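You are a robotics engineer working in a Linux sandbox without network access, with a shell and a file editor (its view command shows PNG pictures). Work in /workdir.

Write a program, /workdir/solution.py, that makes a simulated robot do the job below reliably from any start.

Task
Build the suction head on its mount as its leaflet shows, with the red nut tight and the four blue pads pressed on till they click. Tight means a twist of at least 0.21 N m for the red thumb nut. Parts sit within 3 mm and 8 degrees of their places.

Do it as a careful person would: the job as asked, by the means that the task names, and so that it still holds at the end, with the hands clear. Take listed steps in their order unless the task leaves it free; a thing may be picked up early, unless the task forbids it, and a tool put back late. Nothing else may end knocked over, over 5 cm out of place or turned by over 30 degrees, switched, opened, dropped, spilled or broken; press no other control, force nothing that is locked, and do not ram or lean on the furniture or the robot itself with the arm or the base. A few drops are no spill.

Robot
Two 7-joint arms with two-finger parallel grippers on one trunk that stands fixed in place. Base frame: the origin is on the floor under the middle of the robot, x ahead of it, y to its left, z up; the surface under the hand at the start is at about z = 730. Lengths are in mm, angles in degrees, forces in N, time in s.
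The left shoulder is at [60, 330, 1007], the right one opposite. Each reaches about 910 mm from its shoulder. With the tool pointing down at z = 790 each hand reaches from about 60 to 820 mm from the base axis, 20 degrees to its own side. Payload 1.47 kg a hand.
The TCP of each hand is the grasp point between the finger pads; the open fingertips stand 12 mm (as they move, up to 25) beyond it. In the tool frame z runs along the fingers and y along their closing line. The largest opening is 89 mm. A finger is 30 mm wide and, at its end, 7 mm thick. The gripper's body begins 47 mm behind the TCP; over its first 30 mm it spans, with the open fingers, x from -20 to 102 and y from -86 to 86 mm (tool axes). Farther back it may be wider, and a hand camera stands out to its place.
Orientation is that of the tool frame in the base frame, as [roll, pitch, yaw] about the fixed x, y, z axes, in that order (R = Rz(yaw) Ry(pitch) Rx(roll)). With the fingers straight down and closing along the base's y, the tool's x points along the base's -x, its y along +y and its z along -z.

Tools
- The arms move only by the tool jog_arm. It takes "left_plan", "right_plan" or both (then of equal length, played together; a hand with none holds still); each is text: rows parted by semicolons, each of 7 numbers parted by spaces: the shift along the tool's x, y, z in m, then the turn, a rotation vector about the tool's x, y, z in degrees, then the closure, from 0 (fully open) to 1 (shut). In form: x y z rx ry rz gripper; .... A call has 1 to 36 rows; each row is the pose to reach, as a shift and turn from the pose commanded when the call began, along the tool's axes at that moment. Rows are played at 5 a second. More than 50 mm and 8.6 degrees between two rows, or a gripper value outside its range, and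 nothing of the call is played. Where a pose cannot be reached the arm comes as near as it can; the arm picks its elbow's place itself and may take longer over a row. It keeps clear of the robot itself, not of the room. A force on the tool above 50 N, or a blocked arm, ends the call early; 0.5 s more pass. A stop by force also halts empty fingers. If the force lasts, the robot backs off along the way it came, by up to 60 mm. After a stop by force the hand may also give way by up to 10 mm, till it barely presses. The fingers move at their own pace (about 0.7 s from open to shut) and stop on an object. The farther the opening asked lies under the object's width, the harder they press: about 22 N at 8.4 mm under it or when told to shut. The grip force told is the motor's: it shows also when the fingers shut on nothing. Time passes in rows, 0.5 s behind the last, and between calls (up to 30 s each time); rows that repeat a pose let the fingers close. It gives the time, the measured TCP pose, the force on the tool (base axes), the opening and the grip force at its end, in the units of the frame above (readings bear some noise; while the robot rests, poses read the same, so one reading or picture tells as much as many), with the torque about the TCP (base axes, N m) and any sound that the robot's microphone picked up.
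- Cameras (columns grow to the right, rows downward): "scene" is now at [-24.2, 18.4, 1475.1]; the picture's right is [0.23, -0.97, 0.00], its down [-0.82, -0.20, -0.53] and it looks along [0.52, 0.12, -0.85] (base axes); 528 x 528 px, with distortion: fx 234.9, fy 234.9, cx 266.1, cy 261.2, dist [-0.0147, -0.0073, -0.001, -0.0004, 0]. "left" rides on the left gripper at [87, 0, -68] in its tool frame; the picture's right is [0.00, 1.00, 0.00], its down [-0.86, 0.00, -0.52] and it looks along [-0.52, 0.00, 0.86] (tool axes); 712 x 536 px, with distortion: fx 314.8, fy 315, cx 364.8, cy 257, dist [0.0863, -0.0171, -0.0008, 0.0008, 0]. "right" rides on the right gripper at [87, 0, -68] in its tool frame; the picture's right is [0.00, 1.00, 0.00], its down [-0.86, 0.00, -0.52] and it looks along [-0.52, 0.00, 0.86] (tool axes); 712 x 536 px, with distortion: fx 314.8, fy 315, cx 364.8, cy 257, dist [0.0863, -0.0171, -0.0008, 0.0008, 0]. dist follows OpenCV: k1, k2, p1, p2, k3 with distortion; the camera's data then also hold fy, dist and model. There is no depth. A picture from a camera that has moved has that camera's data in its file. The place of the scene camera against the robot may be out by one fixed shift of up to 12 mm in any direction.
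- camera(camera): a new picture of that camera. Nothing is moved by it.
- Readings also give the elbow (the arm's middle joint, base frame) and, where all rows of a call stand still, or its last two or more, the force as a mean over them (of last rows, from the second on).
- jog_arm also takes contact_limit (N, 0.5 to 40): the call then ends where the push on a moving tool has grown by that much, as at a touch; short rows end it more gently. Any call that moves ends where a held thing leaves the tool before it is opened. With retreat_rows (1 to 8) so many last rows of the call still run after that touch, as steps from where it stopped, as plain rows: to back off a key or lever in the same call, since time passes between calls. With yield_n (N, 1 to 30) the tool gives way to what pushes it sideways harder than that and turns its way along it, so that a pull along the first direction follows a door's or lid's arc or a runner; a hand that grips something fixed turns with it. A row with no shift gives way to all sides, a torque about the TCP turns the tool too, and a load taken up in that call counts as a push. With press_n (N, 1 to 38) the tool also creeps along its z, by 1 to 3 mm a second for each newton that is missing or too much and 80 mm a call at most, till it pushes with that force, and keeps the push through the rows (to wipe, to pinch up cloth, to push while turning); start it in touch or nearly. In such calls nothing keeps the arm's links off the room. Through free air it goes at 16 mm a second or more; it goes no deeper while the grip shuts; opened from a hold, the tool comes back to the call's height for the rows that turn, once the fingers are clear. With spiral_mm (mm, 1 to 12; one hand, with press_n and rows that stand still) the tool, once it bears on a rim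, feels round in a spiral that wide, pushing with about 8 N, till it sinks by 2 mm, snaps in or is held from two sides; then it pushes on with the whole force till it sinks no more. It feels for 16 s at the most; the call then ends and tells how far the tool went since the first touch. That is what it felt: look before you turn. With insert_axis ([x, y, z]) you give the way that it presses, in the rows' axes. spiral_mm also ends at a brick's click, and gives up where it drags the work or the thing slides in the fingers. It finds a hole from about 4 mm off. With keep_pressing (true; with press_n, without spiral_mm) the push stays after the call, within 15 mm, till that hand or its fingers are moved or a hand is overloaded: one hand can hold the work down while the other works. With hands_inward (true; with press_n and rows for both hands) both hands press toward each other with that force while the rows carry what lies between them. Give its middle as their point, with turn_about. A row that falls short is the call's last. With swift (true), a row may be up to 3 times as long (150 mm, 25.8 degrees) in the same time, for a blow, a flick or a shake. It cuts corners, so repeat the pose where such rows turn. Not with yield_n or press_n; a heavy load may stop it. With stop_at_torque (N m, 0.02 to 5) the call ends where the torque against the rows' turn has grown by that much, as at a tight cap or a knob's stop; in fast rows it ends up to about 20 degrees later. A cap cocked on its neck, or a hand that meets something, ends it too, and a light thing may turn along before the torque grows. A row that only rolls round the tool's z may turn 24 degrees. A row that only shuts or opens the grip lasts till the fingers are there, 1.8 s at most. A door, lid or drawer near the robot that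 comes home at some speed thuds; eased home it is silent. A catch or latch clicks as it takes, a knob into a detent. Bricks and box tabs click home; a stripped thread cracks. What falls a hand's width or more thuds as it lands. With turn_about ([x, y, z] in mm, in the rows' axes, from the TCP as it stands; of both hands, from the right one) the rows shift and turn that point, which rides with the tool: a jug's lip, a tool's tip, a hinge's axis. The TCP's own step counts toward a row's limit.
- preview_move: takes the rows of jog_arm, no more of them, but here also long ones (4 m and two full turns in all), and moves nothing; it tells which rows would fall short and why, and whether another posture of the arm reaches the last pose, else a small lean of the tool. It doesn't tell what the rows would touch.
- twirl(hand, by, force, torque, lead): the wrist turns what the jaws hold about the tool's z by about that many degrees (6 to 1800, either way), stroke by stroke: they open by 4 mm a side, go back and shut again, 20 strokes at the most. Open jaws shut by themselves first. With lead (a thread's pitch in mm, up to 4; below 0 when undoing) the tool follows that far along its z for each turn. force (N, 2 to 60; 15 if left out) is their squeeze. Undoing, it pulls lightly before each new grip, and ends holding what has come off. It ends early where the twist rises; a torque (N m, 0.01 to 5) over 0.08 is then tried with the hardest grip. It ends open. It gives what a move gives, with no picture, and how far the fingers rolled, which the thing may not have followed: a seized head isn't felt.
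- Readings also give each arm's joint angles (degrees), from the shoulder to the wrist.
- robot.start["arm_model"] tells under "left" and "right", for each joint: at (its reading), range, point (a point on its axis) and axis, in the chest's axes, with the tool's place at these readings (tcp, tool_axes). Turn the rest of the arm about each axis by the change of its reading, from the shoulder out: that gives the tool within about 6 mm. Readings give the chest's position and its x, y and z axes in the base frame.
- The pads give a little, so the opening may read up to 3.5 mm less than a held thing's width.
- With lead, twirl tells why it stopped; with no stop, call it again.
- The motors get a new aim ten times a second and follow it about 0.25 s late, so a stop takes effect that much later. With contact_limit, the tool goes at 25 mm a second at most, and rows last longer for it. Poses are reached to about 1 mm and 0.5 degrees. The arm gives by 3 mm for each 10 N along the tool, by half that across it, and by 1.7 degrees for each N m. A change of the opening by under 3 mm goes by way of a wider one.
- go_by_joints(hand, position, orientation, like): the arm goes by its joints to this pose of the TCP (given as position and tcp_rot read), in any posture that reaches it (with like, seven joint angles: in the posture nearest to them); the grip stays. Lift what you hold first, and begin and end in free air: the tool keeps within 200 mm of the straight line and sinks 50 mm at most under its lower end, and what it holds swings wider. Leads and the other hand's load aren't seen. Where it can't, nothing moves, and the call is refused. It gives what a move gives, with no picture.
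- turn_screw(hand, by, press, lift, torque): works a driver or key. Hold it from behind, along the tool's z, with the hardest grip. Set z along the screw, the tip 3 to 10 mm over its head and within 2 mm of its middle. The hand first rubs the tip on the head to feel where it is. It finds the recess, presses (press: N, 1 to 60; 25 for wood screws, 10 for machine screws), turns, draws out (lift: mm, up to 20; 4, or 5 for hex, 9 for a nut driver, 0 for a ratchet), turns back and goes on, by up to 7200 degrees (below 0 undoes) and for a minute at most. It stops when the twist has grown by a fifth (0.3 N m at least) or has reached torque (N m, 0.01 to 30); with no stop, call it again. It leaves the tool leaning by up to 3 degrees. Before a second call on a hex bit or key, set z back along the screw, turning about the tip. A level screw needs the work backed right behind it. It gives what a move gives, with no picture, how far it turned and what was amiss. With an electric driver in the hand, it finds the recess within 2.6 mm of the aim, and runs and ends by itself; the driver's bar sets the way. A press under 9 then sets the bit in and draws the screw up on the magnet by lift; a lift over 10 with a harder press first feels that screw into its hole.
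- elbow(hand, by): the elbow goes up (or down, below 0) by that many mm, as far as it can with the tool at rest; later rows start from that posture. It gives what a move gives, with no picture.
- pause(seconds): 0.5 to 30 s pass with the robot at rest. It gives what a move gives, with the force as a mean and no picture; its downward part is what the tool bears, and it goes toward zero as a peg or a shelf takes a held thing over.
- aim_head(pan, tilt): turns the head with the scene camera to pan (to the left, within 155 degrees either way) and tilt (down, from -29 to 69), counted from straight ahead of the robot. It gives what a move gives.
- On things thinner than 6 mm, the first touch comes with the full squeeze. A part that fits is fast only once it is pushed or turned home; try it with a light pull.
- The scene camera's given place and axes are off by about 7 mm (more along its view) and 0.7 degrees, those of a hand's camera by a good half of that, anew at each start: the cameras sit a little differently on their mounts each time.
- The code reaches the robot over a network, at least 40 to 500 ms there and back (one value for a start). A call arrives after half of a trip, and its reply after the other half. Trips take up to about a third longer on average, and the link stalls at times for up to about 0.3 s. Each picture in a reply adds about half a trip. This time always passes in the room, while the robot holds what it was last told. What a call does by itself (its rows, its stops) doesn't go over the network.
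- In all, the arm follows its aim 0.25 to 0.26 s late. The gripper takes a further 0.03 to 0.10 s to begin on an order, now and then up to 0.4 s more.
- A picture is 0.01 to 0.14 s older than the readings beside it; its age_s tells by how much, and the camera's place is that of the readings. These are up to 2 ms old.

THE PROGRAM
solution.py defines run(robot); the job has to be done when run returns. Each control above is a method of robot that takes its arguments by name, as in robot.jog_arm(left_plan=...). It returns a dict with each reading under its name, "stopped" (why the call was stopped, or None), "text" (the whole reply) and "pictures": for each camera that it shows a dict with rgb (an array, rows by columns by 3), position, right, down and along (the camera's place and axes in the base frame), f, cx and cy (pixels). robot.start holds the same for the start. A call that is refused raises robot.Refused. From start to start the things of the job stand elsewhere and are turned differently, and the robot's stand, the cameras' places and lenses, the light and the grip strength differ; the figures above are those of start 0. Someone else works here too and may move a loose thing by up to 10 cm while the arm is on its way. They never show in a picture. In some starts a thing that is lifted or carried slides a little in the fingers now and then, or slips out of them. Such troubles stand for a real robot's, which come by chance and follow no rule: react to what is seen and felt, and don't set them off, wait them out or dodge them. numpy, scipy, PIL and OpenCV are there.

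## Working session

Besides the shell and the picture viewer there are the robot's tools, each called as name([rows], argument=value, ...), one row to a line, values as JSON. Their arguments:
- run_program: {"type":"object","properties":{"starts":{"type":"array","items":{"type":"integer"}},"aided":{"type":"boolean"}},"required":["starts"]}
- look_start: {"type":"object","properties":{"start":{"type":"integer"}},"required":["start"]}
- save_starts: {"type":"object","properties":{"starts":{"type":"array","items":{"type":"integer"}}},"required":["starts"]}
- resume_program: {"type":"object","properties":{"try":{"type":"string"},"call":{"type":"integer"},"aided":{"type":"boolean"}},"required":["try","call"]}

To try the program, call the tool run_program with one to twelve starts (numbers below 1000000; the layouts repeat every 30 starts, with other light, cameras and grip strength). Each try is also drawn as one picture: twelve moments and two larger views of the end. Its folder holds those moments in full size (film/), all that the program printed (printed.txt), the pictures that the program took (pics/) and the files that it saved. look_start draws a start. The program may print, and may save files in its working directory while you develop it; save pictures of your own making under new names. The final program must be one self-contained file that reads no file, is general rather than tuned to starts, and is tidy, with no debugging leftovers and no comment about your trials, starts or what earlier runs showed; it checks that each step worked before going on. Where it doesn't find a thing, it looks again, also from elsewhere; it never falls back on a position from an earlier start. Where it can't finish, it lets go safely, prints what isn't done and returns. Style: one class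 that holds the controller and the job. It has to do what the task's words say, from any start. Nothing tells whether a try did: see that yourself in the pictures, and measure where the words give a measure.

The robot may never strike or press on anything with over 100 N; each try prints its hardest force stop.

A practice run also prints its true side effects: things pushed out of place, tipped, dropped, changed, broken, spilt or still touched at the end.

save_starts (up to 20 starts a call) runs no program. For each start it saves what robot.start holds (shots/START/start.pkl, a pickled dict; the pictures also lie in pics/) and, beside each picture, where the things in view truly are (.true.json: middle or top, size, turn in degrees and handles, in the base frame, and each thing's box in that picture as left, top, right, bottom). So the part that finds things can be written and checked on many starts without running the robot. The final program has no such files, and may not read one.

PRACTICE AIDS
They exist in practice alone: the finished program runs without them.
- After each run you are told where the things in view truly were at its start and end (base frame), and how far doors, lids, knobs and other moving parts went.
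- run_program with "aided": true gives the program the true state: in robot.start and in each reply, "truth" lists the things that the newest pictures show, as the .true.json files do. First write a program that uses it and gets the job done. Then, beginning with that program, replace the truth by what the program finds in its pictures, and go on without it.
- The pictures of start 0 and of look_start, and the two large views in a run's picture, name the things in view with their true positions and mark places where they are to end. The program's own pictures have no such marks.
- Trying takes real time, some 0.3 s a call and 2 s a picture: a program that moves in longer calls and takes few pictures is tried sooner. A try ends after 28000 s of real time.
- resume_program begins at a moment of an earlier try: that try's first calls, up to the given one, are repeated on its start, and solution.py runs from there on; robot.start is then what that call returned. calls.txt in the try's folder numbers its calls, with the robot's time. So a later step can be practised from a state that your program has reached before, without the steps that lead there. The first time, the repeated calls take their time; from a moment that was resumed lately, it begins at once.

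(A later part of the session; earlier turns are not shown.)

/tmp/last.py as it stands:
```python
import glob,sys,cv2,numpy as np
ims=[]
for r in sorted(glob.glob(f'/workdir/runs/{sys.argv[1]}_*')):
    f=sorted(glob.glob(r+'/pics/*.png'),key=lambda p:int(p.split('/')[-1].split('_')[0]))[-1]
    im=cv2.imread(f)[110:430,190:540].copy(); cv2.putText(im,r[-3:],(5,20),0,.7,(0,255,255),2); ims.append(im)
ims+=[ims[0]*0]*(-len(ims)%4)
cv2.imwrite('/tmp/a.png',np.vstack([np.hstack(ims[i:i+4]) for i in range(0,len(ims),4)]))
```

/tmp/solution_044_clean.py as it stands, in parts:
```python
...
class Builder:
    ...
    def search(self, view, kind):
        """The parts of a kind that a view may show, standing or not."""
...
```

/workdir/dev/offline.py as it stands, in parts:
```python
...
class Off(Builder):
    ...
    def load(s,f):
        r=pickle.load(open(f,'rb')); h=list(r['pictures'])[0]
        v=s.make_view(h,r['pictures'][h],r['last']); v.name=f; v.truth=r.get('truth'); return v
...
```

View /tmp/a.png

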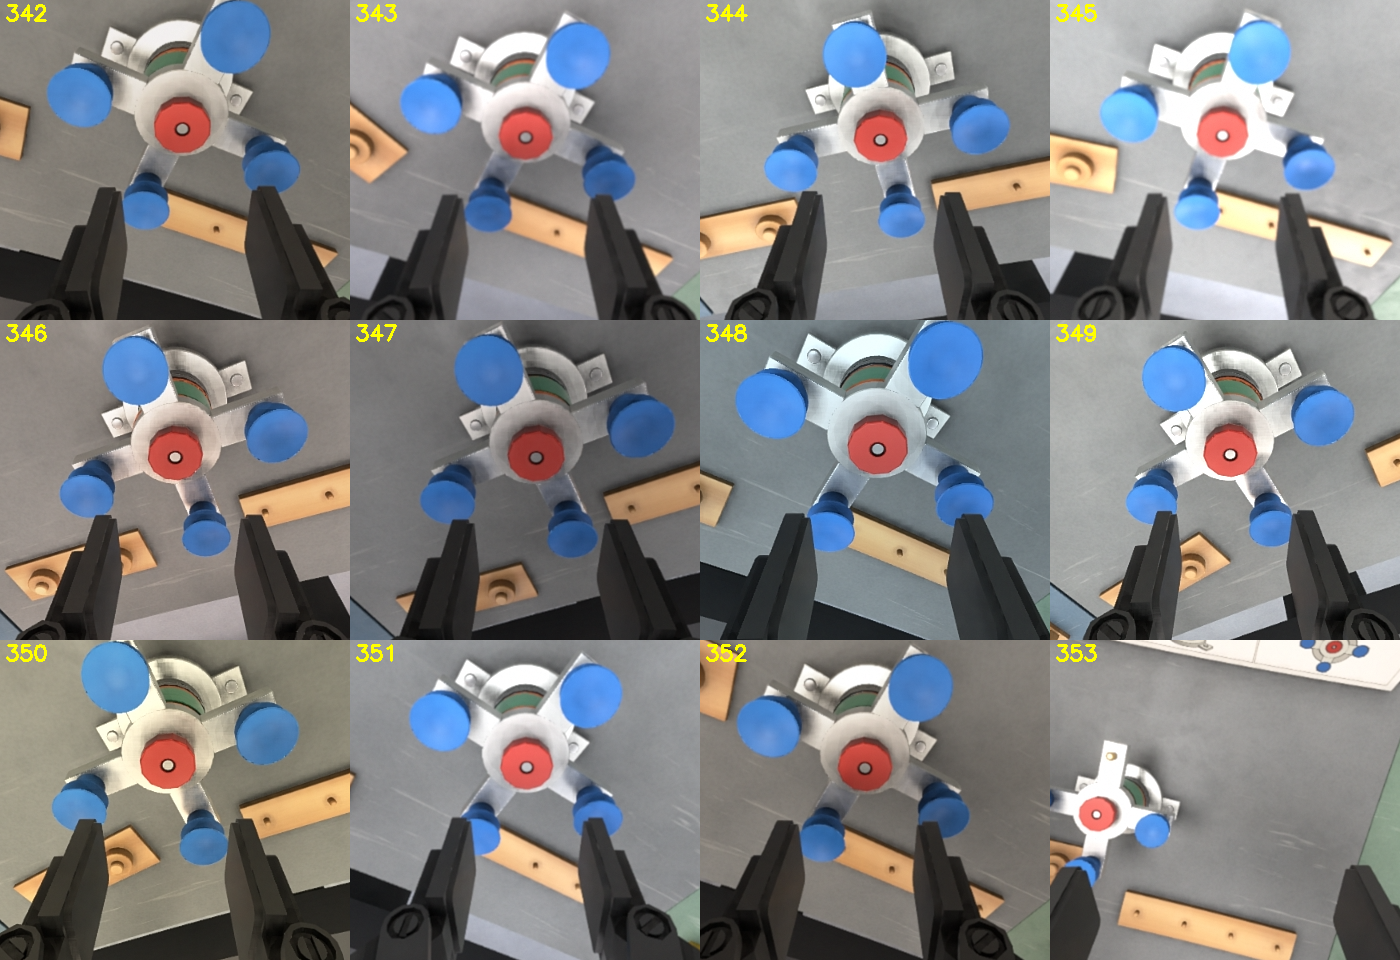

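run_program(starts=[354,355,356,357,358,359,360,361,362,363,365,366])

```text
start 354: the program ran to its end; ended at 951 s after 421 calls; force stops 0; side effects: none; picture: runs/045_start354/film.png
truly, at the start (base frame, mm): black coupling middle [604.0, 141.0, 773.0], turned 102.0 degrees; orange seal middle [303.0, 270.0, 748.0], turned -78.0 degrees; orange seal middle [322.0, 182.0, 748.0], turned -78.0 degrees; white filter middle [518.0, 277.0, 745.0], turned -104.0 degrees; green filter sleeve middle [601.0, 41.0, 745.0], turned 136.0 degrees; silver cross middle [497.0, -153.0, 741.0], turned 73.0 degrees; red thumb nut middle [494.0, 346.0, 737.0], turned -81.0 degrees; blue suction pad middle [285.0, -85.0, 743.0], turned -65.0 degrees; blue suction pad middle [433.0, 150.0, 743.0], turned 20.0 degrees; blue suction pad middle [491.0, 155.0, 743.0], turned -71.0 degrees; blue suction pad middle [397.0, 55.0, 743.0], turned 167.0 degrees; black thumb nut middle [410.0, 452.0, 737.0], turned 90.0 degrees; dock sign middle [335.0, 490.0, 757.0], turned -90.0 degrees; black holder ring middle [488.0, 447.0, 740.0], turned 90.0 degrees; seal board middle [312.0, 226.0, 741.0], turned -78.0 degrees; sign foot middle [335.0, 490.0, 739.0], turned -90.0 degrees
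truly, at the end (base frame, mm): black coupling middle [495.0, 78.0, 785.0], turned 91.0 degrees; orange seal middle [495.0, 78.0, 764.0], turned -73.0 degrees; green filter sleeve middle [495.0, 78.0, 782.0], turned 152.0 degrees; silver cross middle [495.0, 78.0, 813.0], turned 91.0 degrees; red thumb nut middle [495.0, 78.0, 821.0], turned -153.0 degrees; blue suction pad middle [549.0, 79.0, 827.0], turned -34.0 degrees; blue suction pad middle [441.0, 77.0, 827.0], turned 66.0 degrees; blue suction pad middle [494.0, 132.0, 827.0], turned -100.0 degrees; blue suction pad middle [496.0, 24.0, 827.0], turned 164.0 degrees; dock sign middle [335.0, 490.0, 757.0], turned -90.0 degrees; black thumb nut middle [410.0, 527.0, 737.0], turned 90.0 degrees; black thumb nut middle [410.0, 452.0, 737.0], turned 90.0 degrees; black grip middle [345.0, -447.0, 743.0], turned 90.0 degrees; sign foot middle [335.0, 490.0, 739.0], turned -90.0 degrees; black holder ring middle [488.0, 527.0, 740.0], turned 90.0 degrees; black holder ring middle [488.0, 447.0, 740.0], turned 90.0 degrees
Setback: the coupling slipped out of the fingers
Setback: the seal cannot be put on as it is held
Setback: the filter slipped out of the fingers
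The suction head is built.

start 355: the program ran to its end; ended at 1037 s after 378 calls; force stops 0; side effects: none; picture: runs/045_start355/film.png
truly, at the start (base frame, mm): black coupling middle [666.0, 183.0, 773.0], turned 40.0 degrees; orange seal middle [525.0, 140.0, 748.0], turned -127.0 degrees; orange seal middle [471.0, 68.0, 748.0], turned -127.0 degrees; white filter middle [502.0, -39.0, 745.0], turned 119.0 degrees; green filter sleeve middle [687.0, -52.0, 745.0], turned -66.0 degrees; silver cross middle [582.0, -303.0, 741.0], turned 78.0 degrees; red thumb nut middle [529.0, -108.0, 737.0], turned -147.0 degrees; blue suction pad middle [383.0, 135.0, 743.0], turned 90.0 degrees; blue suction pad middle [434.0, -52.0, 743.0], turned 67.0 degrees; blue suction pad middle [392.0, -183.0, 743.0], turned 109.0 degrees; blue suction pad middle [389.0, -259.0, 743.0], turned 10.0 degrees; pad board middle [460.0, -207.0, 737.0], turned -90.0 degrees; seal board middle [498.0, 104.0, 741.0], turned -127.0 degrees; dock sign middle [435.0, 340.0, 757.0], turned -90.0 degrees; black thumb nut middle [510.0, 302.0, 737.0], turned 90.0 degrees; yellow limit sensor middle [450.0, -450.0, 743.0], turned -84.0 degrees
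truly, at the end (base frame, mm): black coupling middle [595.0, -72.0, 785.0], turned 88.0 degrees; orange seal middle [595.0, -72.0, 799.0], turned -143.0 degrees; orange seal middle [595.0, -72.0, 764.0], turned -130.0 degrees; green filter sleeve middle [595.0, -73.0, 782.0], turned -68.0 degrees; silver cross middle [596.0, -72.0, 813.0], turned 87.0 degrees; red thumb nut middle [595.0, -72.0, 821.0], turned -179.0 degrees; blue suction pad middle [593.0, -126.0, 827.0], turned 87.0 degrees; blue suction pad middle [598.0, -18.0, 827.0], turned 36.0 degrees; blue suction pad middle [542.0, -70.0, 827.0], turned 121.0 degrees; blue suction pad middle [649.0, -75.0, 827.0], turned -170.0 degrees; blue limit sensor middle [450.0, -524.0, 743.0], turned -96.0 degrees; yellow limit sensor middle [450.0, -450.0, 743.0], turned -84.0 degrees; black grip middle [445.0, -597.0, 743.0], turned 90.0 degrees; dock beam middle [460.0, 602.0, 747.0], turned -90.0 degrees; dock sign middle [435.0, 340.0, 757.0], turned -90.0 degrees; white scale bar middle [530.0, -492.0, 737.0], turned -88.0 degrees
Setback: the pad slipped out of the fingers
The suction head is built.

start 356: the program ran to its end; ended at 768 s after 347 calls; force stops 0; side effects: none; picture: runs/045_start356/film.png
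truly, at the start (base frame, mm): black coupling middle [609.0, 39.0, 773.0], turned 61.0 degrees; orange seal middle [395.0, 201.0, 748.0], turned -89.0 degrees; orange seal middle [396.0, 111.0, 748.0], turned -89.0 degrees; white filter middle [322.0, 26.0, 745.0], turned -119.0 degrees; green filter sleeve middle [417.0, -21.0, 745.0], turned 149.0 degrees; silver cross middle [591.0, -226.0, 741.0], turned -171.0 degrees; red thumb nut middle [579.0, 171.0, 737.0], turned -79.0 degrees; blue suction pad middle [296.0, -89.0, 743.0], turned -60.0 degrees; blue suction pad middle [376.0, -210.0, 751.0], turned -98.0 degrees; blue suction pad middle [588.0, -101.0, 743.0], turned 74.0 degrees; blue suction pad middle [328.0, -274.0, 743.0], turned -158.0 degrees; seal board middle [396.0, 156.0, 741.0], turned -89.0 degrees; pad board middle [397.0, -191.0, 737.0], turned -96.0 degrees; black thumb nut middle [460.0, 352.0, 737.0], turned 90.0 degrees; black holder ring middle [538.0, 347.0, 740.0], turned 90.0 degrees; dock sign middle [385.0, 390.0, 757.0], turned -90.0 degrees
truly, at the end (base frame, mm): black coupling middle [545.0, -22.0, 785.0], turned 90.0 degrees; orange seal middle [546.0, -21.0, 764.0], turned -90.0 degrees; green filter sleeve middle [545.0, -22.0, 782.0], turned 163.0 degrees; silver cross middle [545.0, -23.0, 813.0], turned 179.0 degrees; red thumb nut middle [545.0, -22.0, 821.0], turned -153.0 degrees; blue suction pad middle [491.0, -22.0, 827.0], turned -31.0 degrees; blue suction pad middle [546.0, 31.0, 827.0], turned -98.0 degrees; blue suction pad middle [599.0, -23.0, 827.0], turned 156.0 degrees; blue suction pad middle [545.0, -77.0, 827.0], turned -113.0 degrees; blue limit sensor middle [400.0, -474.0, 743.0], turned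 -96.0 degrees; black grip middle [395.0, -547.0, 743.0], turned 90.0 degrees; dock sign middle [385.0, 390.0, 757.0], turned -90.0 degrees; yellow limit sensor middle [400.0, -400.0, 743.0], turned -84.0 degrees; black thumb nut middle [460.0, 427.0, 737.0], turned 90.0 degrees; white scale bar middle [480.0, -442.0, 737.0], turned -88.0 degrees; sign foot middle [385.0, 390.0, 739.0], turned -90.0 degrees
Setback: the pad slipped out of the fingers
The suction head is built.

start 357: the program ran to its end; ended at 1053 s after 483 calls; force stops 0; side effects: none; picture: runs/045_start357/film.png
truly, at the start (base frame, mm): black coupling middle [658.0, 129.0, 773.0], turned -4.0 degrees; orange seal middle [461.0, 215.0, 748.0], turned -91.0 degrees; orange seal middle [459.0, 125.0, 748.0], turned -91.0 degrees; white filter middle [575.0, 159.0, 745.0], turned 166.0 degrees; green filter sleeve middle [672.0, 46.0, 745.0], turned -173.0 degrees; silver cross middle [651.0, -212.0, 741.0], turned 88.0 degrees; red thumb nut middle [607.0, 248.0, 737.0], turned 127.0 degrees; blue suction pad middle [377.0, -66.0, 743.0], turned 151.0 degrees; blue suction pad middle [533.0, -82.0, 743.0], turned -137.0 degrees; blue suction pad middle [510.0, -258.0, 743.0], turned 167.0 degrees; blue suction pad middle [536.0, -180.0, 743.0], turned -151.0 degrees; pad board middle [460.0, -107.0, 737.0], turned -90.0 degrees; yellow limit sensor middle [450.0, -350.0, 743.0], turned -84.0 degrees; seal board middle [460.0, 170.0, 741.0], turned -91.0 degrees; white scale bar middle [530.0, -392.0, 737.0], turned -88.0 degrees; blue limit sensor middle [450.0, -424.0, 743.0], turned -96.0 degrees
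truly, at the end (base frame, mm): black coupling middle [595.0, 28.0, 785.0], turned 0.0 degrees; orange seal middle [595.0, 28.0, 764.0], turned -110.0 degrees; green filter sleeve middle [596.0, 28.0, 782.0], turned 111.0 degrees; silver cross middle [596.0, 28.0, 813.0], turned 89.0 degrees; red thumb nut middle [595.0, 28.0, 821.0], turned 74.0 degrees; blue suction pad middle [595.0, -26.0, 827.0], turned 165.0 degrees; blue suction pad middle [597.0, 82.0, 827.0], turned 166.0 degrees; blue suction pad middle [650.0, 27.0, 827.0], turned -179.0 degrees; blue suction pad middle [542.0, 29.0, 827.0], turned -136.0 degrees; dock sign middle [435.0, 441.0, 757.0], turned -90.0 degrees; black grip middle [445.0, -497.0, 743.0], turned 90.0 degrees; blue limit sensor middle [450.0, -424.0, 743.0], turned -96.0 degrees; sign foot middle [435.0, 440.0, 739.0], turned -90.0 degrees; black thumb nut middle [510.0, 477.0, 737.0], turned 90.0 degrees; black thumb nut middle [510.0, 402.0, 737.0], turned 90.0 degrees; yellow limit sensor middle [450.0, -350.0, 743.0], turned -84.0 degrees
Setback: the fingers did not close on the coupling
Setback: the seal slipped out of the fingers
Setback: the fingers did not close on the seal
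Setback: the nut slipped out of the fingers
Setback: the nut slipped out of the fingers
The suction head is built.

start 358: the program ran to its end; ended at 785 s after 295 calls; force stops 0; side effects: none; picture: runs/045_start358/film.png
truly, at the start (base frame, mm): black coupling middle [268.0, -43.0, 773.0], turned -20.0 degrees; orange seal middle [326.0, 158.0, 748.0], turned -96.0 degrees; orange seal middle [317.0, 68.0, 748.0], turned -96.0 degrees; white filter middle [552.0, -157.0, 745.0], turned 48.0 degrees; green filter sleeve middle [545.0, 43.0, 745.0], turned -18.0 degrees; silver cross middle [520.0, -300.0, 741.0], turned -112.0 degrees; red thumb nut middle [411.0, -49.0, 737.0], turned 170.0 degrees; blue suction pad middle [307.0, -272.0, 743.0], turned 133.0 degrees; blue suction pad middle [289.0, -206.0, 743.0], turned -143.0 degrees; blue suction pad middle [383.0, -273.0, 751.0], turned -104.0 degrees; blue suction pad middle [279.0, -145.0, 743.0], turned -50.0 degrees; pad board middle [378.0, -200.0, 737.0], turned -95.0 degrees; yellow limit sensor middle [350.0, -450.0, 743.0], turned -84.0 degrees; white scale bar middle [430.0, -492.0, 737.0], turned -88.0 degrees; slide table middle [540.0, -497.0, 748.0], turned -93.0 degrees; blue limit sensor middle [350.0, -524.0, 743.0], turned -96.0 degrees
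truly, at the end (base frame, mm): black coupling middle [495.0, -72.0, 785.0], turned -90.0 degrees; orange seal middle [496.0, -72.0, 764.0], turned -141.0 degrees; green filter sleeve middle [495.0, -72.0, 782.0], turned -33.0 degrees; silver cross middle [496.0, -72.0, 813.0], turned -91.0 degrees; red thumb nut middle [495.0, -72.0, 821.0], turned 91.0 degrees; blue suction pad middle [550.0, -72.0, 827.0], turned 162.0 degrees; blue suction pad middle [495.0, -126.0, 827.0], turned -131.0 degrees; blue suction pad middle [442.0, -71.0, 827.0], turned -89.0 degrees; blue suction pad middle [497.0, -18.0, 827.0], turned -50.0 degrees; blue limit sensor middle [350.0, -524.0, 743.0], turned -96.0 degrees; yellow limit sensor middle [350.0, -450.0, 743.0], turned -84.0 degrees; white scale bar middle [430.0, -492.0, 737.0], turned -88.0 degrees; dock beam middle [360.0, 602.0, 747.0], turned -90.0 degrees; black grip middle [345.0, -597.0, 743.0], turned 90.0 degrees; black thumb nut middle [410.0, 377.0, 737.0], turned 90.0 degrees; beam rest middle [360.0, 602.0, 736.0], turned -90.0 degrees
The suction head is built.

start 359: the program ran to its end; ended at 854 s after 388 calls; force stops 0; side effects: none; picture: runs/045_start359/film.png
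truly, at the start (base frame, mm): black coupling middle [597.0, 309.0, 773.0], turned 61.0 degrees; orange seal middle [382.0, 360.0, 748.0], turned -112.0 degrees; orange seal middle [349.0, 276.0, 748.0], turned -112.0 degrees; white filter middle [509.0, 365.0, 745.0], turned 81.0 degrees; green filter sleeve middle [487.0, 295.0, 745.0], turned 94.0 degrees; silver cross middle [528.0, -68.0, 741.0], turned 8.0 degrees; red thumb nut middle [341.0, 107.0, 737.0], turned -26.0 degrees; blue suction pad middle [641.0, 160.0, 743.0], turned 7.0 degrees; blue suction pad middle [454.0, 160.0, 743.0], turned 135.0 degrees; blue suction pad middle [338.0, 19.0, 743.0], turned -140.0 degrees; blue suction pad middle [573.0, 198.0, 743.0], turned -73.0 degrees; dock sign middle [385.0, 540.0, 757.0], turned -90.0 degrees; pad board middle [410.0, -7.0, 737.0], turned -90.0 degrees; black thumb nut middle [460.0, 502.0, 737.0], turned 90.0 degrees; sign foot middle [385.0, 540.0, 739.0], turned -90.0 degrees; black thumb nut middle [460.0, 577.0, 737.0], turned 90.0 degrees
truly, at the end (base frame, mm): black coupling middle [545.0, 128.0, 785.0], turned 90.0 degrees; orange seal middle [546.0, 127.0, 799.0], turned 142.0 degrees; orange seal middle [545.0, 128.0, 764.0], turned 158.0 degrees; green filter sleeve middle [546.0, 127.0, 782.0], turned 67.0 degrees; silver cross middle [545.0, 128.0, 813.0], turned -1.0 degrees; red thumb nut middle [545.0, 128.0, 821.0], turned -75.0 degrees; blue suction pad middle [491.0, 129.0, 827.0], turned -54.0 degrees; blue suction pad middle [546.0, 182.0, 827.0], turned 120.0 degrees; blue suction pad middle [599.0, 127.0, 827.0], turned -102.0 degrees; blue suction pad middle [544.0, 74.0, 827.0], turned -165.0 degrees; dock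 sign middle [385.0, 540.0, 757.0], turned -90.0 degrees; black thumb nut middle [460.0, 502.0, 737.0], turned 90.0 degrees; sign foot middle [385.0, 540.0, 739.0], turned -90.0 degrees; slide rail middle [367.0, -564.0, 737.0], turned -91.0 degrees; black grip middle [395.0, -397.0, 743.0], turned 90.0 degrees; slide rail middle [423.0, -576.0, 737.0], turned -89.0 degrees
Setback: the fingers did not close on the cross
The suction head is built.

start 360: the program ran to its end; ended at 812 s after 372 calls; force stops 0; side effects: none; picture: runs/045_start360/film.png
truly, at the start (base frame, mm): black coupling middle [557.0, 247.0, 773.0], turned -83.0 degrees; orange seal middle [322.0, 311.0, 748.0], turned -94.0 degrees; orange seal middle [317.0, 221.0, 748.0], turned -94.0 degrees; white filter middle [430.0, 331.0, 745.0], turned 166.0 degrees; green filter sleeve middle [587.0, 113.0, 745.0], turned -97.0 degrees; silver cross middle [531.0, -53.0, 741.0], turned 167.0 degrees; red thumb nut middle [414.0, 182.0, 737.0], turned 38.0 degrees; blue suction pad middle [565.0, 345.0, 743.0], turned 147.0 degrees; blue suction pad middle [419.0, 63.0, 743.0], turned -109.0 degrees; blue suction pad middle [403.0, 241.0, 743.0], turned -126.0 degrees; blue suction pad middle [276.0, 42.0, 743.0], turned 165.0 degrees; black holder ring middle [488.0, 497.0, 740.0], turned 90.0 degrees; black thumb nut middle [410.0, 502.0, 737.0], turned 90.0 degrees; black holder ring middle [570.0, 497.0, 740.0], turned 90.0 degrees; black holder ring middle [488.0, 577.0, 740.0], turned 90.0 degrees; dock sign middle [335.0, 540.0, 757.0], turned -90.0 degrees
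truly, at the end (base frame, mm): black coupling middle [495.0, 128.0, 785.0], turned -88.0 degrees; orange seal middle [495.0, 128.0, 764.0], turned -121.0 degrees; green filter sleeve middle [494.0, 129.0, 782.0], turned -65.0 degrees; silver cross middle [495.0, 128.0, 813.0], turned -178.0 degrees; red thumb nut middle [495.0, 128.0, 821.0], turned -51.0 degrees; blue suction pad middle [497.0, 74.0, 827.0], turned 88.0 degrees; blue suction pad middle [441.0, 126.0, 827.0], turned 163.0 degrees; blue suction pad middle [494.0, 182.0, 827.0], turned 174.0 degrees; blue suction pad middle [549.0, 130.0, 827.0], turned -163.0 degrees; dock sign middle [335.0, 540.0, 757.0], turned -90.0 degrees; black thumb nut middle [410.0, 502.0, 737.0], turned 90.0 degrees; black holder ring middle [488.0, 497.0, 740.0], turned 90.0 degrees; slide rail middle [373.0, -576.0, 737.0], turned -89.0 degrees; black thumb nut middle [410.0, 577.0, 737.0], turned 90.0 degrees; black grip middle [345.0, -397.0, 743.0], turned 90.0 degrees; sign foot middle [335.0, 540.0, 739.0], turned -90.0 degrees
Setback: the fingers did not close on the pad
The suction head is built.

start 361: the program ran to its end; ended at 772 s after 281 calls; force stops 0; side effects: none; picture: runs/045_start361/film.png
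truly, at the start (base frame, mm): black coupling middle [539.0, 142.0, 773.0], turned -173.0 degrees; orange seal middle [293.0, 229.0, 748.0], turned -80.0 degrees; orange seal middle [308.0, 140.0, 748.0], turned -80.0 degrees; white filter middle [401.0, 55.0, 745.0], turned -90.0 degrees; green filter sleeve middle [447.0, 141.0, 745.0], turned 150.0 degrees; silver cross middle [571.0, -222.0, 741.0], turned -101.0 degrees; red thumb nut middle [296.0, -25.0, 737.0], turned 67.0 degrees; blue suction pad middle [285.0, -224.0, 743.0], turned -158.0 degrees; blue suction pad middle [602.0, 176.0, 743.0], turned -86.0 degrees; blue suction pad middle [276.0, -157.0, 743.0], turned -124.0 degrees; blue suction pad middle [533.0, -71.0, 743.0], turned 84.0 degrees; black holder ring middle [488.0, 397.0, 740.0], turned 90.0 degrees; seal board middle [300.0, 184.0, 741.0], turned -80.0 degrees; black thumb nut middle [410.0, 402.0, 737.0], turned 90.0 degrees; black holder ring middle [570.0, 397.0, 740.0], turned 90.0 degrees; dock sign middle [335.0, 440.0, 757.0], turned -90.0 degrees
truly, at the end (base frame, mm): black coupling middle [495.0, 28.0, 785.0], turned -180.0 degrees; orange seal middle [495.0, 28.0, 799.0], turned -111.0 degrees; orange seal middle [496.0, 29.0, 764.0], turned -81.0 degrees; green filter sleeve middle [495.0, 27.0, 782.0], turned 149.0 degrees; silver cross middle [495.0, 28.0, 813.0], turned -90.0 degrees; red thumb nut middle [495.0, 28.0, 821.0], turned 27.0 degrees; blue suction pad middle [549.0, 28.0, 827.0], turned -113.0 degrees; blue suction pad middle [441.0, 29.0, 827.0], turned 18.0 degrees; blue suction pad middle [494.0, -26.0, 827.0], turned -109.0 degrees; blue suction pad middle [495.0, 82.0, 827.0], turned 99.0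 degrees; dock sign middle [335.0, 440.0, 757.0], turned -90.0 degrees; black thumb nut middle [410.0, 477.0, 737.0], turned 90.0 degrees; black grip middle [345.0, -497.0, 743.0], turned 90.0 degrees; blue limit sensor middle [350.0, -424.0, 743.0], turned -96.0 degrees; black holder ring middle [488.0, 477.0, 740.0], turned 90.0 degrees; black thumb nut middle [410.0, 402.0, 737.0], turned 90.0 degrees
The suction head is built.

start 362: the program ran to its end; ended at 722 s after 309 calls; force stops 0; side effects: none; picture: runs/045_start362/film.png
truly, at the start (base frame, mm): black coupling middle [487.0, 228.0, 773.0], turned -19.0 degrees; orange seal middle [371.0, 315.0, 748.0], turned -87.0 degrees; orange seal middle [375.0, 225.0, 748.0], turned -87.0 degrees; white filter middle [564.0, 309.0, 745.0], turned -90.0 degrees; green filter sleeve middle [478.0, 322.0, 745.0], turned 107.0 degrees; silver cross middle [497.0, -124.0, 741.0], turned 20.0 degrees; red thumb nut middle [565.0, 2.0, 737.0], turned -5.0 degrees; blue suction pad middle [612.0, 144.0, 743.0], turned 34.0 degrees; blue suction pad middle [404.0, 111.0, 743.0], turned 55.0 degrees; blue suction pad middle [291.0, -36.0, 743.0], turned 63.0 degrees; blue suction pad middle [592.0, 86.0, 743.0], turned -30.0 degrees; pad board middle [360.0, -57.0, 737.0], turned -90.0 degrees; seal board middle [373.0, 270.0, 741.0], turned -87.0 degrees; suction head leaflet middle [786.0, 57.0, 863.0], turned -96.0 degrees; black thumb nut middle [410.0, 452.0, 737.0], turned 90.0 degrees; dock sign middle [335.0, 490.0, 757.0], turned -90.0 degrees
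truly, at the end (base frame, mm): black coupling middle [495.0, 78.0, 785.0], turned 1.0 degrees; orange seal middle [495.0, 79.0, 764.0], turned -26.0 degrees; green filter sleeve middle [494.0, 77.0, 782.0], turned 78.0 degrees; silver cross middle [495.0, 77.0, 813.0], turned 1.0 degrees; red thumb nut middle [495.0, 78.0, 821.0], turned -41.0 degrees; blue suction pad middle [549.0, 78.0, 827.0], turned 49.0 degrees; blue suction pad middle [495.0, 131.0, 827.0], turned 42.0 degrees; blue suction pad middle [496.0, 23.0, 827.0], turned 64.0 degrees; blue suction pad middle [441.0, 77.0, 827.0], turned -89.0 degrees; dock sign middle [335.0, 490.0, 757.0], turned -90.0 degrees; black thumb nut middle [410.0, 527.0, 737.0], turned 90.0 degrees; black thumb nut middle [410.0, 452.0, 737.0], turned 90.0 degrees; black grip middle [345.0, -447.0, 743.0], turned 90.0 degrees; sign foot middle [335.0, 490.0, 739.0], turned -90.0 degrees; black holder ring middle [488.0, 527.0, 740.0], turned 90.0 degrees; black holder ring middle [488.0, 447.0, 740.0], turned 90.0 degrees
Setback: the fingers did not close on the pad
The suction head is built.

start 363: the program ran to its end; ended at 675 s after 271 calls; force stops 0; side effects: none; picture: runs/045_start363/film.png
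truly, at the start (base frame, mm): black coupling middle [520.0, 250.0, 773.0], turned 73.0 degrees; orange seal middle [371.0, 211.0, 748.0], turned -85.0 degrees; orange seal middle [379.0, 121.0, 748.0], turned -85.0 degrees; white filter middle [569.0, 61.0, 745.0], turned 93.0 degrees; green filter sleeve middle [458.0, 357.0, 745.0], turned -34.0 degrees; silver cross middle [493.0, -138.0, 741.0], turned -86.0 degrees; red thumb nut middle [454.0, -17.0, 737.0], turned 20.0 degrees; blue suction pad middle [346.0, 338.0, 743.0], turned 50.0 degrees; blue suction pad middle [283.0, 119.0, 743.0], turned 143.0 degrees; blue suction pad middle [285.0, -137.0, 743.0], turned 159.0 degrees; blue suction pad middle [591.0, 129.0, 743.0], turned 153.0 degrees; black thumb nut middle [410.0, 452.0, 737.0], turned 90.0 degrees; dock sign middle [335.0, 490.0, 757.0], turned -90.0 degrees; black holder ring middle [488.0, 447.0, 740.0], turned 90.0 degrees; pad board middle [360.0, -57.0, 737.0], turned -90.0 degrees; sign foot middle [335.0, 490.0, 739.0], turned -90.0 degrees
truly, at the end (base frame, mm): black coupling middle [495.0, 78.0, 785.0], turned 90.0 degrees; orange seal middle [495.0, 78.0, 799.0], turned -41.0 degrees; orange seal middle [496.0, 78.0, 764.0], turned -25.0 degrees; green filter sleeve middle [495.0, 78.0, 782.0], turned -64.0 degrees; silver cross middle [495.0, 78.0, 813.0], turned -90.0 degrees; red thumb nut middle [495.0, 78.0, 821.0], turned -21.0 degrees; blue suction pad middle [495.0, 24.0, 827.0], turned -10.0 degrees; blue suction pad middle [441.0, 79.0, 827.0], turned 168.0 degrees; blue suction pad middle [549.0, 78.0, 827.0], turned -170.0 degrees; blue suction pad middle [495.0, 132.0, 827.0], turned 47.0 degrees; dock sign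 middle [335.0, 490.0, 757.0], turned -90.0 degrees; black thumb nut middle [410.0, 527.0, 737.0], turned 90.0 degrees; black thumb nut middle [410.0, 452.0, 737.0], turned 90.0 degrees; black grip middle [345.0, -447.0, 743.0], turned 90.0 degrees; sign foot middle [335.0, 490.0, 739.0], turned -90.0 degrees; black holder ring middle [488.0, 527.0, 740.0], turned 90.0 degrees
The suction head is built.

start 365: the program ran to its end; ended at 806 s after 310 calls; force stops 0; side effects: none; picture: runs/045_start365/film.png
truly, at the start (base frame, mm): black coupling middle [719.0, 39.0, 773.0], turned 91.0 degrees; orange seal middle [450.0, 302.0, 748.0], turned -76.0 degrees; orange seal middle [472.0, 215.0, 748.0], turned -76.0 degrees; white filter middle [609.0, 297.0, 745.0], turned -15.0 degrees; green filter sleeve middle [760.0, 155.0, 745.0], turned -92.0 degrees; silver cross middle [694.0, -90.0, 741.0], turned -1.0 degrees; red thumb nut middle [567.0, -89.0, 737.0], turned -80.0 degrees; blue suction pad middle [667.0, 226.0, 743.0], turned 96.0 degrees; blue suction pad middle [659.0, -194.0, 743.0], turned 47.0 degrees; blue suction pad middle [610.0, 188.0, 743.0], turned -28.0 degrees; blue suction pad middle [443.0, -123.0, 743.0], turned -79.0 degrees; yellow limit sensor middle [500.0, -300.0, 743.0], turned -84.0 degrees; pad board middle [510.0, -57.0, 737.0], turned -90.0 degrees; dock sign middle [485.0, 490.0, 757.0], turned -90.0 degrees; blue limit sensor middle [500.0, -374.0, 743.0], turned -96.0 degrees; sign foot middle [485.0, 490.0, 739.0], turned -90.0 degrees
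truly, at the end (base frame, mm): black coupling middle [645.0, 79.0, 785.0], turned 91.0 degrees; orange seal middle [646.0, 78.0, 764.0], turned -16.0 degrees; green filter sleeve middle [646.0, 78.0, 782.0], turned -106.0 degrees; silver cross middle [645.0, 79.0, 813.0], turned 0.0 degrees; red thumb nut middle [645.0, 79.0, 821.0], turned -171.0 degrees; blue suction pad middle [591.0, 79.0, 827.0], turned 65.0 degrees; blue suction pad middle [645.0, 25.0, 827.0], turned 92.0 degrees; blue suction pad middle [645.0, 133.0, 827.0], turned -57.0 degrees; blue suction pad middle [699.0, 79.0, 827.0], turned -64.0 degrees; dock sign middle [485.0, 490.0, 757.0], turned -90.0 degrees; sign foot middle [485.0, 490.0, 739.0], turned -90.0 degrees; black grip middle [495.0, -447.0, 743.0], turned 90.0 degrees; slide rail middle [467.0, -614.0, 737.0], turned -91.0 degrees; blue limit sensor middle [500.0, -374.0, 743.0], turned -96.0 degrees; black thumb nut middle [560.0, 527.0, 737.0], turned 90.0 degrees; black thumb nut middle [560.0, 452.0, 737.0], turned 90.0 degrees
The suction head is built.

start 366: the program ran to its end; ended at 773 s after 341 calls; force stops 0; side effects: none; picture: runs/045_start366/film.png
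truly, at the start (base frame, mm): black coupling middle [359.0, 13.0, 773.0], turned -151.0 degrees; orange seal middle [456.0, 200.0, 748.0], turned -91.0 degrees; orange seal middle [454.0, 111.0, 748.0], turned -91.0 degrees; white filter middle [676.0, 65.0, 745.0], turned 8.0 degrees; green filter sleeve middle [584.0, 159.0, 745.0], turned -52.0 degrees; silver cross middle [650.0, -261.0, 741.0], turned -2.0 degrees; red thumb nut middle [702.0, -22.0, 737.0], turned -162.0 degrees; blue suction pad middle [536.0, -234.0, 743.0], turned -88.0 degrees; blue suction pad middle [389.0, 123.0, 743.0], turned 5.0 degrees; blue suction pad middle [394.0, -245.0, 743.0], turned -63.0 degrees; blue suction pad middle [521.0, -30.0, 743.0], turned 21.0 degrees; dock beam middle [460.0, 652.0, 747.0], turned -90.0 degrees; beam rest middle [460.0, 652.0, 736.0], turned -90.0 degrees; pad board middle [460.0, -157.0, 737.0], turned -90.0 degrees; dock sign middle [435.0, 390.0, 757.0], turned -90.0 degrees; sign foot middle [435.0, 390.0, 739.0], turned -90.0 degrees
truly, at the end (base frame, mm): black coupling middle [595.0, -22.0, 785.0], turned 178.0 degrees; orange seal middle [595.0, -21.0, 799.0], turned -112.0 degrees; orange seal middle [595.0, -22.0, 764.0], turned -110.0 degrees; white filter middle [594.0, -22.0, 782.0], turned 4.0 degrees; green filter sleeve middle [594.0, -22.0, 782.0], turned -69.0 degrees; silver cross middle [596.0, -22.0, 813.0], turned -3.0 degrees; red thumb nut middle [595.0, -22.0, 821.0], turned 139.0 degrees; blue suction pad middle [542.0, -18.0, 827.0], turned -77.0 degrees; blue suction pad middle [592.0, -76.0, 827.0], turned 16.0 degrees; blue suction pad middle [649.0, -25.0, 827.0], turned -52.0 degrees; blue suction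 pad middle [599.0, 32.0, 827.0], turned -53.0 degrees; blue limit sensor middle [450.0, -474.0, 743.0], turned -96.0 degrees; dock sign middle [435.0, 390.0, 757.0], turned -90.0 degrees; black grip middle [445.0, -547.0, 743.0], turned 90.0 degrees; yellow limit sensor middle [450.0, -400.0, 743.0], turned -84.0 degrees; sign foot middle [435.0, 390.0, 739.0], turned -90.0 degrees
The suction head is built.
```

```bash
cd /workdir && python3 /tmp/last.py 045 && cat > /tmp/yaw.py <<'EOF'
import glob,re
w=lambda a:(float(a)+45)%90-45
for f in sorted(glob.glob('/workdir/runs/02[5-8]*/log.txt')+glob.glob('/workdir/runs/03[08]*/log.txt')):
    L=open(f).read().split('\n'); o=[]; hand=''
    for l in L:
        m=re.match(r'\d+ jog (\w)',l)
        if m: hand=m[1]
        if l.startswith('CALIB'): o.append(l.split()[1][0]+'%+.1f'%w(re.search(r'yaw (\S+)',l)[1]))
        m=re.match(r'INSERT (coupling|cross) (\w+) calls (\d+)',l)
        if m: o.append(f'{m[1][:2]}({hand},{m[3]})')
        m=re.match(r'INSPECT \S+ (coupling|cross) .*yaw (\S+) .*\], (\S+), \S+\)\]',l)
        if m: o.append('true%+.0f'%w(m[3])+(' seen%+.1f'%w(m[2]) if m[1]=='cross' else ''))
    print(f.split('/')[-2][:12],' '.join(o))
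EOF
python3 /tmp/yaw.py | cut -c1-130; python3 - <<'EOF'
import json,glob
for f in sorted(glob.glob('/workdir/shots/*/pics/*scene.true.json')+glob.glob('/workdir/shots/*/*scene.true.json'))[:2]:
    T=json.load(open(f)); T=T.get('things',T) if isinstance(T,dict) else T
    print(f,[t for t in T if 'mount' in t['name']][:1], set(k for t in T for k in t))
EOF
```

```text
025_start240 r+0.1 l+0.1 co(l,6) true+0 cr(l,6) true+0 seen+0.1
025_start258 l+0.0 r+0.1 co(r,5) true+0 cr(r,4) true+0 seen-0.1
025_start260 r+0.0 l+0.0 co(r,3) true+0 cr(r,6) true+0 seen+0.2
025_start261 l+0.0 r+0.0 co(l,2) true+0 cr(l,2) true-1 seen-0.9
025_start264 r+0.1 l+0.0 co(l,3) true+0 cr(r,4) true+0 seen+0.0
025_start265 l+0.0 r+0.1 co(l,3) true+0 cr(r,6) true+0 seen+0.1
026_start240 r+0.1 l+0.1 co(l,4) true+1 cr(l,5) true+0 seen+0.2
026_start258 l+0.0 r+0.1 co(l,6) true+0 cr(r,3) true+0 seen-0.1
026_start264 r+0.1 l+0.0 co(l,6) true+0 cr(r,6) true+3 seen+3.2
026_start267 r+0.1 l+0.0 co(l,3) true+0 cr(r,4) true+0 seen+0.3
026_start271 r+0.1 l-0.1 co(l,5) true+0 cr(r,6) true+0 seen+0.2
026_start276 l+0.0 r+0.1 co(l,4) true-1 cr(r,6) true+0 seen+0.0
026_start282 l+0.0 r+0.0 co(l,3) true+0 cr(r,6) true+0 seen+0.0
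026_start289 l+0.0 r+0.0 co(l,4) true+0 cr(r,2) true+0 seen-0.1
028_start302 r+0.1 l+0.0 co(l,4) true+0 cr(l,6) true+0 seen-0.2
028_start312 l+0.0 r+0.1 co(l,6) true+0 cr(r,3) true+0 seen-0.1
028_start313 r+0.0 l+0.0 co(l,3) true+0 cr(r,6) true+0 seen-0.3
028_start314 r+0.1 l+0.0 co(l,6) true+0 cr(l,5) true+0 seen-0.1
028_start315 l+0.0 r+0.1 co(r,6) true+1 cr(r,6) true+0 seen-0.1
028_start316 r+0.0 l+0.0 co(l,2) true+0 cr(l,6) true+0 seen+0.0
028_start317 l+0.0 r+0.1 co(l,5) true+0 cr(r,3) true+0 seen+0.0
028_start318 l+0.0 r+0.1 co(l,6) true-1 cr(r,6) true+0 seen+0.1
028_start319 l+0.0 r+0.0 co(r,4) true+0 cr(r,2) true+0 seen+0.2
028_start320 r+0.0 l+0.0 co(l,4) true+0 cr(r,6) true+0 seen-0.3
028_start321 l+0.0 r+0.1 co(l,3) true+0 cr(r,4) true+0 seen+0.3
028_start322 r+0.1 l+0.0 co(l,2) true+0 cr(r,3) true+0 seen+0.3
030_start312 l+0.0 r+0.0 co(l,6) true-1 cr(r,6) true+0 seen+0.1
030_start321 l+0.0 r+0.0 co(l,6) true-1 cr(r,6) true+0 seen-0.1
030_start323 l+0.0 r+0.0 co(l,3) true+0 cr(r,6) true+0 seen+0.2
030_start324 r+0.1 l+0.0 co(l,6) true+1 cr(r,2) true+0 seen-0.2
030_start325 l-0.1 r+0.1 co(l,3) true+0 cr(r,5) true+0 seen+0.1
030_start326 l+0.0 r+0.1 co(l,3) true+0 cr(r,4) true+0 seen+0.0
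030_start327 r+0.0 l+0.0 co(l,6) true+0 cr(r,5) true+0 seen+0.3
030_start328 l+0.0 r+0.1 co(l,6) true+0 cr(r,2) true+0 seen+0.0
030_start329 r+0.0 l+0.0 co(l,3) true+0 cr(l,6) true+0 seen-0.3
038_start336 l+0.0 r+0.0 co(r,6) true+0 cr(r,6) true+0 seen-0.2
/workdir/shots/0/pics/000_scene.true.json [] {'foot_top_z', 'yaw', 'box', 'centre', 'size', 'tilt', 'name'}
/workdir/shots/1/pics/000_scene.true.json [] {'foot_top_z', 'yaw', 'box', 'centre', 'size', 'tilt', 'name'}
```

View /tmp/a.png

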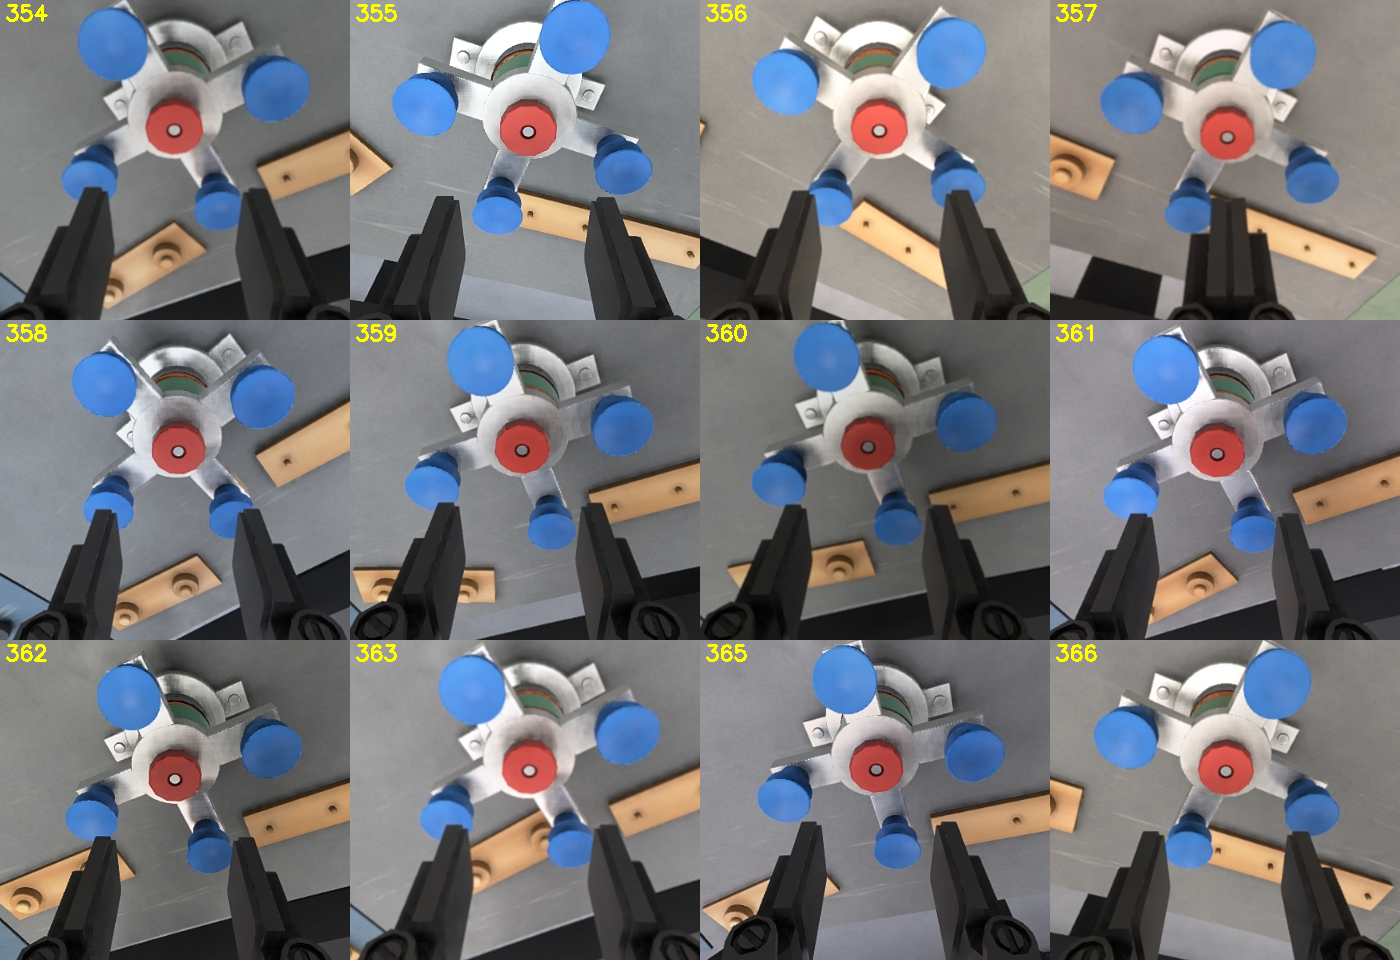

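```bash
cd /workdir && cat > /tmp/yaw2.py <<'EOF'
import glob,re,pickle,numpy as np
w=lambda a:(float(a)+45)%90-45
for d in sorted(glob.glob('/workdir/runs/02[2-8]*')+glob.glob('/workdir/runs/03[08]*')):
    o=[];last=None
    for f in sorted(glob.glob(d+'/v*.pkl'),key=lambda f:int(f.split('/v')[-1][:-4])):
        r=pickle.load(open(f,'rb')); n=len(r['mem']['built'])
        if n<5 or not r['truth']: continue
        T=r['truth']; T=T.get('things',[]) if isinstance(T,dict) else T
        c=[t for t in T if 'silver cross' in t['name'] and abs(t['centre'][2]-813)<2]
        k=[t for t in T if 'black coupling' in t['name']]
        if c and not (n==5 and r['mem']['held']):
            y=(round(w(c[0]['yaw'])),round(w(k[0]['yaw'])) if k else None)
            if last is None or y[0]!=last[0]: o.append(f"{n}{'h' if r['mem']['held'] else ''}:{y[0]:+d}/{y[1]}")
            last=y
    if len(o)>1 or (last and last[0]): print(d.split('/')[-1],' '.join(o))
EOF
python3 /tmp/yaw2.py
```

```text
022_start181 5:+0/0 6:+2/2 7:+1/1
022_start182 5:+0/0 6:+2/2 7:+1/0 8:+2/1 9:+1/1
022_start183 5:+0/0 6:-2/-2 7:-3/-2 9:-2/-2 10:-3/-2
022_start184 5:+0/0 9:+1/1
022_start187 5:+0/0 6:+1/1
022_start188 5:+0/0 6:+2/2
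022_start195 5:+0/0 6:+1/1 8:+0/0 10:+1/1
022_start196 5:+0/0 6:-1/-1 10:+0/0
022_start197 5:+0/0 6:-1/-1
022_start203 5:+0/0 7:+1/1 9:+2/2
024_start214 5:+0/0 6:-1/-1 10:-2/-1
024_start220 5:+0/0 6:+1/2 8:+0/0 9:-1/-1
024_start226 5:+0/0 6:+1/1 7:+0/0 9:+1/1
024_start227 5:+0/0 6:+1/1 9:+0/0
024_start233 5:+0/0 6:-1/0 9:+0/1
025_start260 5:+0/0 8:+1/1 9:+0/1
025_start261 5:-1/0 6:+0/2 9:+1/2
025_start265 5:+0/0 7:-1/-1
026_start240 5:+0/0 6:+1/1
026_start258 5:+0/0 6:-2/-1 7:-3/-2 8:-2/-2
026_start264 5:+3/0 6:+4/1 10:+3/0
026_start267 5:+0/0 6:-2/-2
026_start276 5:+0/0 7:-1/0
026_start282 5:+0/0 10:-1/0
026_start289 5:+0/0 6:+1/2
028_start302 5:+0/0 7:-1/0 8:+0/0
028_start312 5:+0/0 6:+1/1 8:+0/0
028_start313 5:+0/0 7:-1/0
028_start314 5:+0/0 6:+1/2 7:+0/1 9:+1/2
028_start315 5:+0/0 7:-1/0 9:+0/1
028_start316 5:+0/0 6:-1/0
028_start318 5:+0/0 7:-1/-1 9:+0/0 10:-1/-1
028_start319 5:+0/0 6:+1/1 7:+0/1 10:-1/-1
028_start320 5:+0/0 7:+1/1 8:+0/0
028_start321 5:+0/0 7:+1/1 9:+0/1
028_start322 5:+0/0 6:-1/-1 7h:-2/-2 8:-1/-1
030_start312 5:+0/0 8:-1/0
030_start323 5:+0/0 7:-1/0 9:+0/0 10:-1/0
030_start324 5:+0/1 6:-1/0 8:+0/0
030_start325 5:+0/0 6:-1/0 10:+0/0
030_start326 5:+0/0 8:-1/-1 9:+1/1
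030_start327 5:+0/0 6:+1/1 7:+0/1 8:+1/1
030_start328 5:+0/0 6:-1/0
030_start329 5:+0/0 7:-1/0
038_start336 5:+0/0 7:+1/2 8:+0/1 9:+1/2 10:-1/0
```

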